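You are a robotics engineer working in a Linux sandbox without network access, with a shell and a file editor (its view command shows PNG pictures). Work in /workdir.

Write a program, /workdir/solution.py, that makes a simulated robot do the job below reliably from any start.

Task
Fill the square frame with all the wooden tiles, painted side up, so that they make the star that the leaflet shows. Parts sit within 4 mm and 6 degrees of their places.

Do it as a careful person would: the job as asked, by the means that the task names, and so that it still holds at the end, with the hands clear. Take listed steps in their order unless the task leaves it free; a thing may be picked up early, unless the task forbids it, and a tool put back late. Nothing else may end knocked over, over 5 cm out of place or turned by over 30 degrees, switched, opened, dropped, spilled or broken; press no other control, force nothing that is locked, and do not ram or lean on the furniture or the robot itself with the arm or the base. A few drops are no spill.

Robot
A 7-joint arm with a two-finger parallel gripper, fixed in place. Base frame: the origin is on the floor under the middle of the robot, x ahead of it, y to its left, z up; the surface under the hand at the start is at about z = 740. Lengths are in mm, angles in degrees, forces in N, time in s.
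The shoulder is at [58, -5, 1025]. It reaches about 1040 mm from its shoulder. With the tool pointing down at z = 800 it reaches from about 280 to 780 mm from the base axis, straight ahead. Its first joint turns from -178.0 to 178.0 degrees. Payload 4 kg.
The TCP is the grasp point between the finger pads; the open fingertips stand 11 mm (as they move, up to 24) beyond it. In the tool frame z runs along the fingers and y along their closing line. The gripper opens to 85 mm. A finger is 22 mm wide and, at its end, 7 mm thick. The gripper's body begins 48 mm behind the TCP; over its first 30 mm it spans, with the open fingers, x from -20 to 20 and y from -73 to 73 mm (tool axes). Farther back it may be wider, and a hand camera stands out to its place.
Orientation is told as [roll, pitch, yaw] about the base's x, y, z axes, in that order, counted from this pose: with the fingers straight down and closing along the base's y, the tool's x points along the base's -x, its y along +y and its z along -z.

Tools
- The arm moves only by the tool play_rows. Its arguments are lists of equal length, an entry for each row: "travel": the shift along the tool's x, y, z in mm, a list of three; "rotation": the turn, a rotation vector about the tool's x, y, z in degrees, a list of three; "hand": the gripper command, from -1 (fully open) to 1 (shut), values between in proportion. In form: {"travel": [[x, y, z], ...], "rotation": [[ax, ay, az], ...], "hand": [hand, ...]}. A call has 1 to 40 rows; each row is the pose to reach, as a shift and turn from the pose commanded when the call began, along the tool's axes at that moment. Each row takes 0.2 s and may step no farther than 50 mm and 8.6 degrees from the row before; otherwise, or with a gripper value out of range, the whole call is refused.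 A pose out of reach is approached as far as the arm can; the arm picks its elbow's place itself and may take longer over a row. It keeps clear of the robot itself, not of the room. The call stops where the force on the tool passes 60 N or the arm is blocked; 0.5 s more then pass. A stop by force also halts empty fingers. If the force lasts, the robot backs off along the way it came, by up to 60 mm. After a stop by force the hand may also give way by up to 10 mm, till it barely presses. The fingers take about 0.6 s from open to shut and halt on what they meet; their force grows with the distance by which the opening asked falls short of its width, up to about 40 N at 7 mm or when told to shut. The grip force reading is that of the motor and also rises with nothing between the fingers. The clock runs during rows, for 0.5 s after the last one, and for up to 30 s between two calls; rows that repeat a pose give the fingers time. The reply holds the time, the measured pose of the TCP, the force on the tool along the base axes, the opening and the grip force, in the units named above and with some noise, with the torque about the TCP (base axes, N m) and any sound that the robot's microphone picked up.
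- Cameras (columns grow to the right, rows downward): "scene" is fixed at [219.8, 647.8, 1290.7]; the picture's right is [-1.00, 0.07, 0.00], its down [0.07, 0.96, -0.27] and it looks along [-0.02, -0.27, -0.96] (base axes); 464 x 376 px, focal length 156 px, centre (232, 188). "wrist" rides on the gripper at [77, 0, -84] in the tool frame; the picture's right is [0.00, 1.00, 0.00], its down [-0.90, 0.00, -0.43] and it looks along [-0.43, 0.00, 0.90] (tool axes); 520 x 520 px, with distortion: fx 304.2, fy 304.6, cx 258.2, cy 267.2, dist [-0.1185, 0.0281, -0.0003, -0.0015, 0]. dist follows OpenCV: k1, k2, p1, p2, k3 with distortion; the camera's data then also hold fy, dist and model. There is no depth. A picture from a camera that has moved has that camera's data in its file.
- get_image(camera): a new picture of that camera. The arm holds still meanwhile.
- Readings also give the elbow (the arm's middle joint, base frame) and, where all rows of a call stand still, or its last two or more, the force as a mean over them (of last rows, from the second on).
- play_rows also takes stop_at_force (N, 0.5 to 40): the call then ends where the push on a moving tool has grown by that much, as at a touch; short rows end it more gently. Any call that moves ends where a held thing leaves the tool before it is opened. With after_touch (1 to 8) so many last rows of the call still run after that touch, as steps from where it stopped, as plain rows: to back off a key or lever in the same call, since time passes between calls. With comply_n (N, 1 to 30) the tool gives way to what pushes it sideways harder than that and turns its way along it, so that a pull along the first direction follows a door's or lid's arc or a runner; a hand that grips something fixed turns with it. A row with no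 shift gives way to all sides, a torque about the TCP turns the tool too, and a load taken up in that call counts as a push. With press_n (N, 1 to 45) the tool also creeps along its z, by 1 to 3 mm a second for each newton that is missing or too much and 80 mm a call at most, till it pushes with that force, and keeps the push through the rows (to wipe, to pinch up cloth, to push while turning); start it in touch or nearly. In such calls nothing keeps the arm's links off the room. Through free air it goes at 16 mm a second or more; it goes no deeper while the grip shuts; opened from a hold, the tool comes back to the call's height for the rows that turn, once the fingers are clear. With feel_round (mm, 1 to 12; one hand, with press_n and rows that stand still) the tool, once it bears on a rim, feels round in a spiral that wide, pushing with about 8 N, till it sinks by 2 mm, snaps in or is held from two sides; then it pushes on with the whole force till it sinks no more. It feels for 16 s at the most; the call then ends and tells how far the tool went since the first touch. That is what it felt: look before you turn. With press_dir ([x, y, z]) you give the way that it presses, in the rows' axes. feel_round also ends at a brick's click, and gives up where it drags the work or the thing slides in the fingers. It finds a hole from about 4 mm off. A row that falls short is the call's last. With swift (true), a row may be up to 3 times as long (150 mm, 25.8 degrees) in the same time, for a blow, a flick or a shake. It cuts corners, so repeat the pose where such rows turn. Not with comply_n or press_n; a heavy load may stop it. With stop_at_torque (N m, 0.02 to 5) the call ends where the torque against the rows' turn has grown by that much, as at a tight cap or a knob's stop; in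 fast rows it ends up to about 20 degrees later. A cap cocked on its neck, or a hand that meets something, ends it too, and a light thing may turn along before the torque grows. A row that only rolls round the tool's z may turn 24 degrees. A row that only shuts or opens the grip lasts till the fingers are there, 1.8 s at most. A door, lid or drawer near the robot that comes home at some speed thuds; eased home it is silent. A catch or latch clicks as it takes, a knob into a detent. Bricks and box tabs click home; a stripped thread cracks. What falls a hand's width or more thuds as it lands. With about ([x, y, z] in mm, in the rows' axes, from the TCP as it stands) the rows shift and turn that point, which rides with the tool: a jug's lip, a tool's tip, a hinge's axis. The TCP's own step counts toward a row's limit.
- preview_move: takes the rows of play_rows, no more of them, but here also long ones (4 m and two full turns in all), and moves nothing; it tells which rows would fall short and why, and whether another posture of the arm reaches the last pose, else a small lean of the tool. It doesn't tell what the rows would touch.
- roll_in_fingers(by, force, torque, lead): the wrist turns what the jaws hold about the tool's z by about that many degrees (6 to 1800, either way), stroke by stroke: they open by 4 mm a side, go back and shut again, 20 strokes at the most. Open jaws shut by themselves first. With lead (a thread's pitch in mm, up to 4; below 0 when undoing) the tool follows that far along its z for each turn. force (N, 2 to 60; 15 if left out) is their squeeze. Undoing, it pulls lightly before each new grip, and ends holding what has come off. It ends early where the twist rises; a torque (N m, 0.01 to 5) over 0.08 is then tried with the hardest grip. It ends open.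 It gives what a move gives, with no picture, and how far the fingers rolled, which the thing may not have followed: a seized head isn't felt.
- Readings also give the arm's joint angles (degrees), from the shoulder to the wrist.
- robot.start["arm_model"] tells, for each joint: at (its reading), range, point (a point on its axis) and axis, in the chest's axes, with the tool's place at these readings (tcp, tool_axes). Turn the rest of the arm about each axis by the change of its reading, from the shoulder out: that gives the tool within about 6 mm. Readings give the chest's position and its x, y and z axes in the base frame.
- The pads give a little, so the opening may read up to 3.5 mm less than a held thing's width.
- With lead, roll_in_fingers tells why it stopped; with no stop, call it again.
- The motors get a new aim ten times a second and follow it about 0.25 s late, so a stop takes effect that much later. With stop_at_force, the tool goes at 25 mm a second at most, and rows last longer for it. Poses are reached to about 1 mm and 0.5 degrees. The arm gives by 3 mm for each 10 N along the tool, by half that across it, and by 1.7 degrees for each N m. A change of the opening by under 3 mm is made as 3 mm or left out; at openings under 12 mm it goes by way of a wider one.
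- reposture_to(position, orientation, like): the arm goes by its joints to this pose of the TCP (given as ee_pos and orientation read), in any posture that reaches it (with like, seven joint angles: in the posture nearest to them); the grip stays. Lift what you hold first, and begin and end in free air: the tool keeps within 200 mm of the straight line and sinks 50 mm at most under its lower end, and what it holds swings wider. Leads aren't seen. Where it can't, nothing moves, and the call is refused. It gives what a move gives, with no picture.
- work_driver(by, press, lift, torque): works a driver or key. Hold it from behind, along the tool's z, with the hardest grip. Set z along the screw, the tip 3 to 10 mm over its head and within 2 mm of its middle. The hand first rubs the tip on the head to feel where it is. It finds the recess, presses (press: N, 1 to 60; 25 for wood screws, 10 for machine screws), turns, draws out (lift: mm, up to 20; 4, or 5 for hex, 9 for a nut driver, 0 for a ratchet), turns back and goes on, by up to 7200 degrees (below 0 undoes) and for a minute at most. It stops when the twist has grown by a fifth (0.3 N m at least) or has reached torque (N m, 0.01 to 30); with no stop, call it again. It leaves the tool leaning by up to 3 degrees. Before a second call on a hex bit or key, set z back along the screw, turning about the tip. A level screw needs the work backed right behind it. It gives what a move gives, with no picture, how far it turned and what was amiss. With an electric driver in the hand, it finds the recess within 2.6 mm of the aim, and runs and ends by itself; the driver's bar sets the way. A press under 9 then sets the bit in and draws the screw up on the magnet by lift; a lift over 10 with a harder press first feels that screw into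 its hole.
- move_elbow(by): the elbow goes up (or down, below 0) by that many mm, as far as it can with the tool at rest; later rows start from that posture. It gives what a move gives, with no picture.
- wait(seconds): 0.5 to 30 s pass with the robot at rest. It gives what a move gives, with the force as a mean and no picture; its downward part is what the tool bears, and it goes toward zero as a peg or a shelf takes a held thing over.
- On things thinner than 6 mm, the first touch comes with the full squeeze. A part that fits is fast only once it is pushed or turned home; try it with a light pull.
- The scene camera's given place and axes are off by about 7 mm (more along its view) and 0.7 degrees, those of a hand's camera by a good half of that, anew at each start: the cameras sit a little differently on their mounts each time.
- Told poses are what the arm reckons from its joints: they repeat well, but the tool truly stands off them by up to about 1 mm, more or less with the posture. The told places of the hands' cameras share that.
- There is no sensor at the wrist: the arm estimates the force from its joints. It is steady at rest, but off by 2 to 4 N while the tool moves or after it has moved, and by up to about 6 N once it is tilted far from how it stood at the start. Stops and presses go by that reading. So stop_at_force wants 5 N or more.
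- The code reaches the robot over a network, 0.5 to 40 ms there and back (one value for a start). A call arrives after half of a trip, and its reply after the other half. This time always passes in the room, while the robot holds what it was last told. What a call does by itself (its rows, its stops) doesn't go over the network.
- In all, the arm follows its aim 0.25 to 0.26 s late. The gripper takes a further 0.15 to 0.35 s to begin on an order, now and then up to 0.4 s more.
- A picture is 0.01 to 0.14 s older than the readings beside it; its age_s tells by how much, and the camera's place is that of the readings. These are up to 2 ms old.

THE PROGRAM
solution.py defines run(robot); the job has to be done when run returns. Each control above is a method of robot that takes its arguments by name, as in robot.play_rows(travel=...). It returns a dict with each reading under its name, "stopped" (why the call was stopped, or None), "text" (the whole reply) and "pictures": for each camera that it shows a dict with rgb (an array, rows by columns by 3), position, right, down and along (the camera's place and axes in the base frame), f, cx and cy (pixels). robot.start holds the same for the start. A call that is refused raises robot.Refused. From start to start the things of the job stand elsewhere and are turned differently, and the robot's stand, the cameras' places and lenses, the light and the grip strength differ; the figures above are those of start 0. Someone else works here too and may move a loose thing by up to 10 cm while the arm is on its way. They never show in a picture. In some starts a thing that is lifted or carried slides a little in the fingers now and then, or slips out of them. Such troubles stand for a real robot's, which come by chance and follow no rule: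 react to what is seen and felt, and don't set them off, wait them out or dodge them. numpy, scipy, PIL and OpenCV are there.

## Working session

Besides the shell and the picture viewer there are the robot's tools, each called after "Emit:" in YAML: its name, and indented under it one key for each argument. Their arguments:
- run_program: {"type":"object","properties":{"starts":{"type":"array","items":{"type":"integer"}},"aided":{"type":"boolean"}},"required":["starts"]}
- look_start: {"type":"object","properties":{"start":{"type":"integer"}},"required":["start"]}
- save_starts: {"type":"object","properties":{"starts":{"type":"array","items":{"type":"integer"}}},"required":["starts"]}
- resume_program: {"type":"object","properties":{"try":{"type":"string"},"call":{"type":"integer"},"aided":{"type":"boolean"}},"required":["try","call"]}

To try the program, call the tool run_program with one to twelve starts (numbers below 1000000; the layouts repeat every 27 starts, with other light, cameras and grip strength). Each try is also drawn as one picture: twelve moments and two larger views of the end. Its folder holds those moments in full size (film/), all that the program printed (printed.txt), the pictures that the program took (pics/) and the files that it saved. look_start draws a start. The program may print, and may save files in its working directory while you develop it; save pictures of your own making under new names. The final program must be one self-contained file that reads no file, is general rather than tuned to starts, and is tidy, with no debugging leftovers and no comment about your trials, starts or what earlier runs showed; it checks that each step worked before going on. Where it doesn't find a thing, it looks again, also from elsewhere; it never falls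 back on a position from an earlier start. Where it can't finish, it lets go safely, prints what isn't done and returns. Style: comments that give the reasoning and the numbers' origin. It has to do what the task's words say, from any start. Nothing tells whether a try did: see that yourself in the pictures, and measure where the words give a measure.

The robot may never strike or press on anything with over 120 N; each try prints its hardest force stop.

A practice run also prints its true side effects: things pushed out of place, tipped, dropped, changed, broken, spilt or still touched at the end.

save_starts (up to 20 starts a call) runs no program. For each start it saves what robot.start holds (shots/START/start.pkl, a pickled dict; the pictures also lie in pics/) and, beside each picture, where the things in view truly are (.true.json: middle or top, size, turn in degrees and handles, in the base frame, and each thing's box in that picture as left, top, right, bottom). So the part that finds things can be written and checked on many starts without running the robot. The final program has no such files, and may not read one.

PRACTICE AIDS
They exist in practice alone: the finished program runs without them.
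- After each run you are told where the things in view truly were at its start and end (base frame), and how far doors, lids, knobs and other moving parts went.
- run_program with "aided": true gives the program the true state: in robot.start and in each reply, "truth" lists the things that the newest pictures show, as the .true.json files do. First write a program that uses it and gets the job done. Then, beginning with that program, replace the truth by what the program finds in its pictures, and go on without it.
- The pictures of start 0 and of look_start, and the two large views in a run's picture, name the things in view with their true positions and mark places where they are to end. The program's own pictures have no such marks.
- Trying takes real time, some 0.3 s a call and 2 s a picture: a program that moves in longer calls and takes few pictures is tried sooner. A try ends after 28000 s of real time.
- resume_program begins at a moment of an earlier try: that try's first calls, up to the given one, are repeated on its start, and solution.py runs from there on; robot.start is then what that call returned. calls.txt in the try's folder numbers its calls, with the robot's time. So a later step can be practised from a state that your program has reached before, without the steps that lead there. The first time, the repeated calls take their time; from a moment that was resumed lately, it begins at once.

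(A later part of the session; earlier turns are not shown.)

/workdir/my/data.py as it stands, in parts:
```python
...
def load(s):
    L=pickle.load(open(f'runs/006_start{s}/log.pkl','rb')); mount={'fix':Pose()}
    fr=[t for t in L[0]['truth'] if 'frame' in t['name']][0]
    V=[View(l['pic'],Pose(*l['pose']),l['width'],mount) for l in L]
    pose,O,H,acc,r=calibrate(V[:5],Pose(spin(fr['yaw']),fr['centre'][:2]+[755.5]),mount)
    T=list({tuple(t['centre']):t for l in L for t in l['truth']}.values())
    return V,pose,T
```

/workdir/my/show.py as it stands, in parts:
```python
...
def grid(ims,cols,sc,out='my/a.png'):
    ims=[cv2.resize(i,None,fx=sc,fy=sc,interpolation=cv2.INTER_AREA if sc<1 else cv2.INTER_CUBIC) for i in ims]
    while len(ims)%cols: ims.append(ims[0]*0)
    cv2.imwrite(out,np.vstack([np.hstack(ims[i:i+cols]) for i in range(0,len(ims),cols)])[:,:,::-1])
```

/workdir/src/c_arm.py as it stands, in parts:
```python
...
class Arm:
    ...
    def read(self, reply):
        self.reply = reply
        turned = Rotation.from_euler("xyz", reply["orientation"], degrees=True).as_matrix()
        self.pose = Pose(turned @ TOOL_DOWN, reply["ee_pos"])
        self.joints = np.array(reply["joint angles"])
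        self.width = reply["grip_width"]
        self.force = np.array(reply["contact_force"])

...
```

View /workdir/start0/pics/000_scene.png

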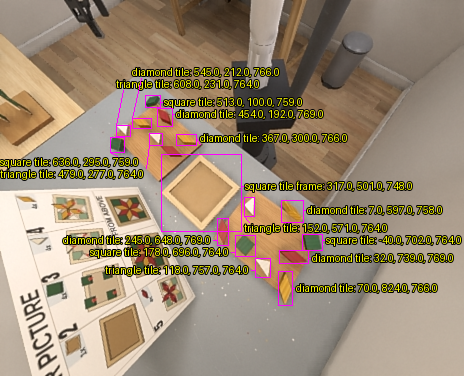

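```bash
cd /workdir; cat my/collect.py; cat my/col.py my/m.py my/w.py my/leaf.py; python3 - <<'E'
import json
for t in json.load(open('shots/16/pics/000_scene.true.json')) if False else []: print(t)
E
ls shots/16 shots/16/pics; cat shots/16/pics/*scene.true.json | head -c 4000
```

```text
import pickle
def run(robot):
    arm=Arm(robot); log=[]
    fr=[t for t in robot.start['truth'] if 'frame' in t['name']][0]
    c=np.array(fr['centre']); c[2]=750
    az=arm.azimuth(c); yaw=az+wrap(fr['yaw']-az,90)
    def pic(name,pose):
        try: arm.move(pose)
        except Trouble as e: print(name,e)
        r=robot.get_image(camera='wrist')
        log.append(dict(name=name,pic=r['pictures']['wrist'],pose=(arm.pose.R,arm.pose.p),width=arm.width,joints=arm.joints,truth=r['truth']))
    sc=robot.start['pictures']['scene']; g=sc['position']+sc['along']*(740-sc['position'][2])/sc['along'][2]
    pic('find',arm.view_pose(arm.shoulder*[1,1,0]+along(arm.azimuth(g))*520+UP*740,300,-10))
    for h,side in ((140,0),(110,-90),(140,-180),(110,-270)): pic('cal',arm.view_pose(c,h,side))
    t=along(yaw+90)
    for s,side in ((200,-270),(400,-270),(330,-180),(400,-70),(250,0),(0,-10),(-250,0),(-400,-70),(-200,-90),(-330,-180),(-400,-290)):
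        pic('survey',arm.view_pose(c+t*s,220,side))
    pickle.dump(log,open('log.pkl','wb'))
    print(max(abs(l['joints'][6]) for l in log), [int(l['joints'][2]) for l in log])
exec(open('/workdir/my/cal.py').read().split("if __name__")[0])
np.set_printoptions(precision=2,suppress=True,linewidth=200)
cv=np.full((900,1300,3),255,np.uint8)
cols=dict(table=(100,130,200),floor=(120,80,20),rim=(230,200,120),board=(255,120,0),sq=(0,160,0),red=(220,0,0),yel=(200,200,0),tri=(0,0,0),bare=(255,0,255))
for s in (27,31,32,37,42,48,49,50,53):
    L=pickle.load(open(f'runs/006_start{s}/log.pkl','rb')); mount={'fix':Pose()}
    fr=[t for t in L[0]['truth'] if 'frame' in t['name']][0]
    V=[View(l['pic'],Pose(*l['pose']),l['width'],mount) for l in L]
    pose,O,H,acc,r=calibrate(V[:5],Pose(spin(fr['yaw']),fr['centre'][:2]+[755.5]),mount)
    S={k:[] for k in cols}
    T={tuple(t['centre']):t for l in L for t in l['truth']}.values()
    for v in V:
        im=cv2.blur(v.rgb.astype('f4'),(3,3))
        def add(k,P):
            P=np.array(P,float).reshape(-1,3); P=P[~v.hidden(P,(),0)]
            if len(P): S[k]+=list(v.sample(im,v.project(P)))
        add('floor',pose([[x,y,-8] for x in(-50,0,50) for y in(-50,0,50)]))
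        add('rim',pose([along(90*k)*91+along(90*k+90)*d for k in range(4) for d in(-40,40)]))
        f=pose.R@along(wrap(45-pose.yaw,90)+45-pose.yaw-wrap(45-pose.yaw,90)-wrap(45-pose.yaw,90)*1) ; a=pose.yaw+90*round((heading(pose.p)-pose.yaw)/90)
        add('table',[pose.p-along(a)*125+along(a+90)*d-UP*15 for d in (-40,0,40)])
        add('board',[pose.p+along(a+90)*d+along(a)*e for d in (-290,-200,200,290) for e in (-25,25)])
        for t in T:
            if 'tile'!=t['name'][-4:] or t['tilt'] not in (0,180): continue
            k={'s':'sq','t':'tri' if t['tilt']==0 else 'bare','d':'red' if t['size'][2]>25 else 'yel'}[t['name'][0]]
            add(k,t['centre'][:2]+[t['foot_top_z'][1]])
    def ch(c): c=np.log(np.array(c)+4); return np.c_[c[:,0]-c[:,1],c[:,2]-c[:,1],c[:,1]]
    ref=np.median(ch(S['table']),0)
    print(s,' '.join(f'{k}{np.median(S[k],0).astype(int)}' for k in S if S[k]))
    print('   ',' '.join(f'{k}{np.median(ch(S[k]),0)-ref}' for k in S if S[k]))
    for k in S:
        if S[k]:
            for u,w,_ in ch(S[k])-ref: cv2.circle(cv,(int(450+u*700),int(100-w*600)),1,cols[k][::-1],-1)
cv2.imwrite('my/a.png',cv)
exec(open('/workdir/my/data.py').read())
ims=[]
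for s in STARTS:
    V,pose,T=load(s)
    a=pose.yaw+90*round((heading(pose.p)-pose.yaw)/90)
    P=np.array([pose.p-along(a)*125+along(a+90)*d-UP*15 for d in (-40,0,40)])
    ref=np.median(np.vstack([np.log(v.sample(cv2.blur(v.rgb.astype('f4'),(5,5)),v.project(P))+4) for v in V[:5]]),0)
    X,Y=np.meshgrid(np.arange(750,-750,-4.),np.arange(550,-330,-4.))
    G=pose.p+X[...,None]*along(a+90)+Y[...,None]*along(a); G[...,2]=748
    acc=np.zeros(X.shape+(4,))
    for v in V:
        l=np.log(cv2.GaussianBlur(v.rgb.astype('f4'),(0,0),1.2)+4)-ref; w=l[...,0]-l[...,2]
        ok=~v.hidden(G.reshape(-1,3)).reshape(X.shape)
        ws=v.sample(w,v.project(G))
        acc+=np.stack([ws>.3,(ws>.045)&(ws<.3),abs(ws)<.045,ok],-1)*ok[...,None]
    ims.append((255*acc[...,:3]/np.maximum(acc[...,3:],1)).astype('u1'))
grid(ims,3,1.3)
exec(open('/workdir/my/data.py').read())
ims=[]
for s in (31,37,42,48,50,53):
    V,pose,T=load(s)
    a=pose.yaw+90*round((heading(pose.p)-pose.yaw)/90)
    P=np.array([pose.p-along(a)*125+along(a+90)*d-UP*15 for d in (-40,0,40)])
    ref=np.median(np.vstack([np.log(v.sample(cv2.blur(v.rgb.astype('f4'),(5,5)),v.project(P))+4) for v in V[:5]]),0)
    t=[t for t in T if t['name'][0]=='t' and t['tilt']>80][0]; c=np.array([t['centre']])
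    vs=[v for v in V if not v.hidden(c)[0] and v.inside(v.project(c),30)[0]]
    vs=sorted(vs,key=lambda v:np.linalg.norm(v.camera.p-c))[:4]
    for v in vs:
        x,y=v.project(c)[0]
        l=np.log(cv2.GaussianBlur(v.rgb.astype('f4'),(0,0),.8)+4)-ref
        m=cv2.applyColorMap(np.clip(64+(l[...,0]-l[...,2])*640,0,255).astype('u1'),cv2.COLORMAP_JET)[...,::-1].copy()
        ims+=[cv2.getRectSubPix(i,(110,110),(float(x),float(y))) for i in (v.rgb,m)]
    while len(ims)%8: ims.append(ims[0]*0)
grid(ims,8,1.6)
import pickle,cv2,numpy as np,json
ims=[]
for s in range(27):
    d=pickle.load(open(f'shots/{s}/start.pkl','rb')); p=d['pictures']['scene']
    fr=[t for t in json.load(open(f'shots/{s}/pics/000_scene.true.json'))['things'] if 'frame' in t['name']][0]
    c=np.array(fr['centre']); az=np.arctan2(c[1],c[0]-60)
    a=np.radians(45 if s!=21 else 9); u=np.array([np.cos(a),np.sin(a),0]); v=np.array([np.sin(a),-np.cos(a),0])
    w=u*np.cos(np.radians(55))+np.array([0,0,np.sin(np.radians(55))])
    X,Y=np.meshgrid(np.linspace(-260,260,312),np.linspace(200,-80,168))
    P=c+u*190+X[...,None]*v+Y[...,None]*w-p['position']
    z=P@p['along']; im=cv2.remap(p['rgb'][:,:,::-1].copy(),(P@p['right']/z*p['f']+p['cx']).astype('f4'),(P@p['down']/z*p['f']+p['cy']).astype('f4'),cv2.INTER_CUBIC)
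    cv2.putText(im,str(s),(5,15),0,0.5,(255,0,255),2); ims.append(im)
ims.append(ims[0]*0)
cv2.imwrite('my/a.png',np.vstack([np.hstack(ims[i:i+4]) for i in range(0,28,4)]))
shots/16:
pics
start.pkl

shots/16/pics:
000_scene.json
000_scene.png
000_scene.true.json
000_wrist.json
000_wrist.png
000_wrist.true.json
{"time_s": 0.0, "things": [{"name": "square tile frame", "centre": [387.0, 430.0, 748.0], "size": [204.0, 204.0, 16.0], "yaw": -45.0, "tilt": 0, "foot_top_z": [740.0, 755.0], "box": [148, 162, 206, 218]}, {"name": "square tile", "centre": [21.0, 646.0, 764.0], "size": [46.0, 46.0, 16.0], "yaw": 128.0, "tilt": 0, "foot_top_z": [756.0, 772.0], "box": [228, 264, 244, 282]}, {"name": "square tile", "centre": [305.0, 576.0, 764.0], "size": [46.0, 46.0, 16.0], "yaw": 154.0, "tilt": 0, "foot_top_z": [756.0, 772.0], "box": [166, 216, 183, 233]}, {"name": "square tile", "centre": [608.0, 32.0, 756.0], "size": [46.0, 46.0, 16.0], "yaw": -43.0, "tilt": 24, "foot_top_z": [740.0, 773.0], "box": [172, 108, 182, 116]}, {"name": "square tile", "centre": [509.0, 338.0, 764.0], "size": [46.0, 46.0, 16.0], "yaw": -14.0, "tilt": 0, "foot_top_z": [756.0, 772.0], "box": [155, 154, 170, 167]}, {"name": "triangle tile", "centre": [216.0, 396.0, 748.0], "size": [33.0, 65.0, 16.0], "yaw": -89.0, "tilt": 180, "foot_top_z": [740.0, 756.0], "box": [209, 189, 223, 199]}, {"name": "triangle tile", "centre": [215.0, 699.0, 764.0], "size": [33.0, 65.0, 16.0], "yaw": -137.0, "tilt": 0, "foot_top_z": [756.0, 772.0], "box": [175, 255, 187, 273]}, {"name": "triangle tile", "centre": [539.0, 189.0, 764.0], "size": [33.0, 65.0, 16.0], "yaw": 43.0, "tilt": 0, "foot_top_z": [756.0, 772.0], "box": [168, 131, 176, 142]}, {"name": "triangle tile", "centre": [692.0, 208.0, 761.0], "size": [33.0, 65.0, 16.0],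 "yaw": -13.0, "tilt": 25, "foot_top_z": [739.0, 784.0], "box": [139, 123, 148, 135]}, {"name": "diamond tile", "centre": [125.0, 504.0, 766.0], "size": [79.0, 33.0, 21.0], "yaw": 159.0, "tilt": 0, "foot_top_z": [756.0, 777.0], "box": [214, 220, 234, 229]}, {"name": "diamond tile", "centre": [134.0, 764.0, 766.0], "size": [79.0, 33.0, 21.0], "yaw": 170.0, "tilt": 0, "foot_top_z": [756.0, 777.0], "box": [179, 289, 204, 301]}, {"name": "diamond tile", "centre": [427.0, 208.0, 766.0], "size": [79.0, 33.0, 21.0], "yaw": -50.0, "tilt": 0, "foot_top_z": [756.0, 777.0], "box": [185, 138, 196, 151]}, {"name": "diamond tile", "centre": [607.0, 127.0, 766.0], "size": [79.0, 33.0, 21.0], "yaw": -49.0, "tilt": 0, "foot_top_z": [756.0, 777.0], "box": [162, 117, 172, 128]}, {"name": "diamond tile", "centre": [96.0, 665.0, 769.0], "size": [79.0, 33.0, 27.0], "yaw": -49.0, "tilt": 0, "foot_top_z": [756.0, 783.0], "box": [206, 260, 222, 280]}, {"name": "diamond tile", "centre": [226.0, 535.0, 769.0], "size": [79.0, 33.0, 27.0], "yaw": -49.0, "tilt": 0, "foot_top_z": [756.0, 783.0], "box": [190, 213, 204, 230]}, {"name": "diamond tile", "centre": [491.0, 142.0, 769.0], "size": [79.0, 33.0, 27.0], "yaw": -42.0, "tilt": 0, "foot_top_z": [756.0, 783.0], "box": [179, 125, 192, 137]}]}
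```

```bash
cd /workdir; cat > my/v.py <<'E'
exec(open('/workdir/my/data.py').read())
V,pose,T=load(int(sys.argv[1]))
grid([v.rgb for v in V[:16]],4,0.75)
E
python3 my/v.py 53
```

```text
(no output)
```

View /workdir/my/a.png

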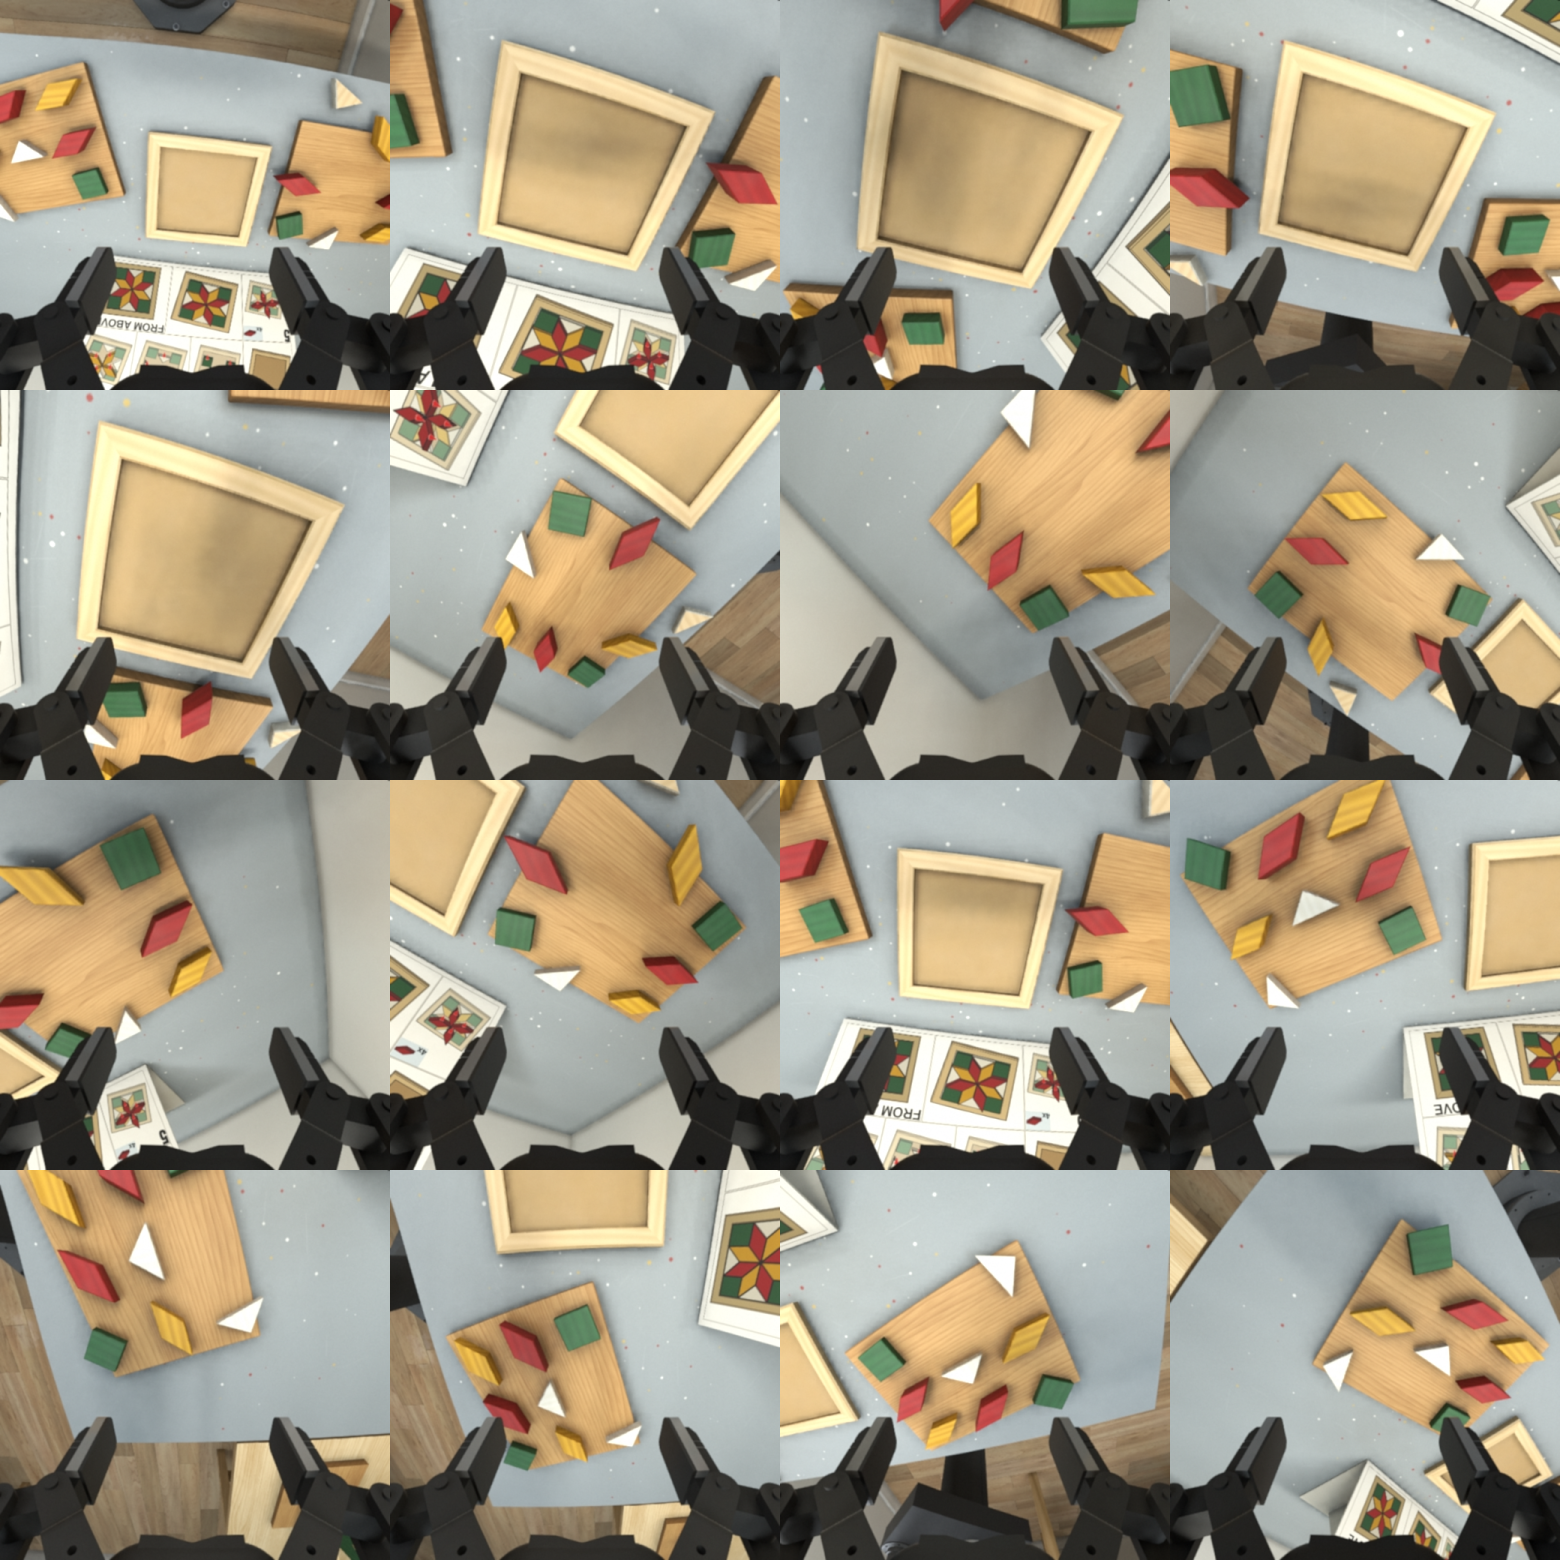

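```bash
cd /workdir
python3 - <<'E'
import json,numpy as np,glob
for s in (0,1,5,16,21):
    for c in ('scene','wrist'):
        T=json.load(open(f'shots/{s}/pics/000_{c}.true.json'))['things']
        print(s,c,[ (t['name'],t['centre'],t['size'],t['yaw']) for t in T if 'tile'!=t['name'][-4:]])
import pickle
for s in (27,31,32,37,42,48,49,50,53):
    L=pickle.load(open(f'runs/006_start{s}/log.pkl','rb'))
    print(s,{(t['name'],tuple(t['centre']),tuple(t['size']),t['yaw']) for l in L for t in l['truth'] if 'tile' not in t['name']})
E
cat > my/v.py <<'E'
exec(open('/workdir/my/data.py').read())
ims=[]
for s in (27,31,37,48):
    V,pose,T=load(s); ims+=[V[i].rgb for i in (0,7,10,14)]
grid(ims,4,0.75)
E
python3 my/v.py
```

```text
0 scene [('square tile frame', [317.0, 501.0, 748.0], [204.0, 204.0, 16.0], -45.0)]
0 wrist [('square tile frame', [317.0, 501.0, 748.0], [204.0, 204.0, 16.0], -45.0)]
1 scene [('square tile frame', [459.0, 497.0, 748.0], [204.0, 204.0, 16.0], -44.0)]
1 wrist [('square tile frame', [459.0, 497.0, 748.0], [204.0, 204.0, 16.0], -44.0)]
5 scene [('square tile frame', [325.0, 504.0, 748.0], [204.0, 204.0, 16.0], -45.0)]
5 wrist [('square tile frame', [325.0, 504.0, 748.0], [204.0, 204.0, 16.0], -45.0)]
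16 scene [('square tile frame', [387.0, 430.0, 748.0], [204.0, 204.0, 16.0], -45.0)]
16 wrist [('square tile frame', [387.0, 430.0, 748.0], [204.0, 204.0, 16.0], -45.0)]
21 scene [('square tile frame', [562.0, 188.0, 748.0], [204.0, 204.0, 16.0], -81.0)]
21 wrist [('square tile frame', [562.0, 188.0, 748.0], [204.0, 204.0, 16.0], -81.0)]
27 set()
31 set()
32 set()
37 {('mosaic board', (674.0, 235.0, 748.0), (280.0, 220.0, 16.0), -53.0)}
42 set()
48 set()
49 set()
50 set()
53 set()
```

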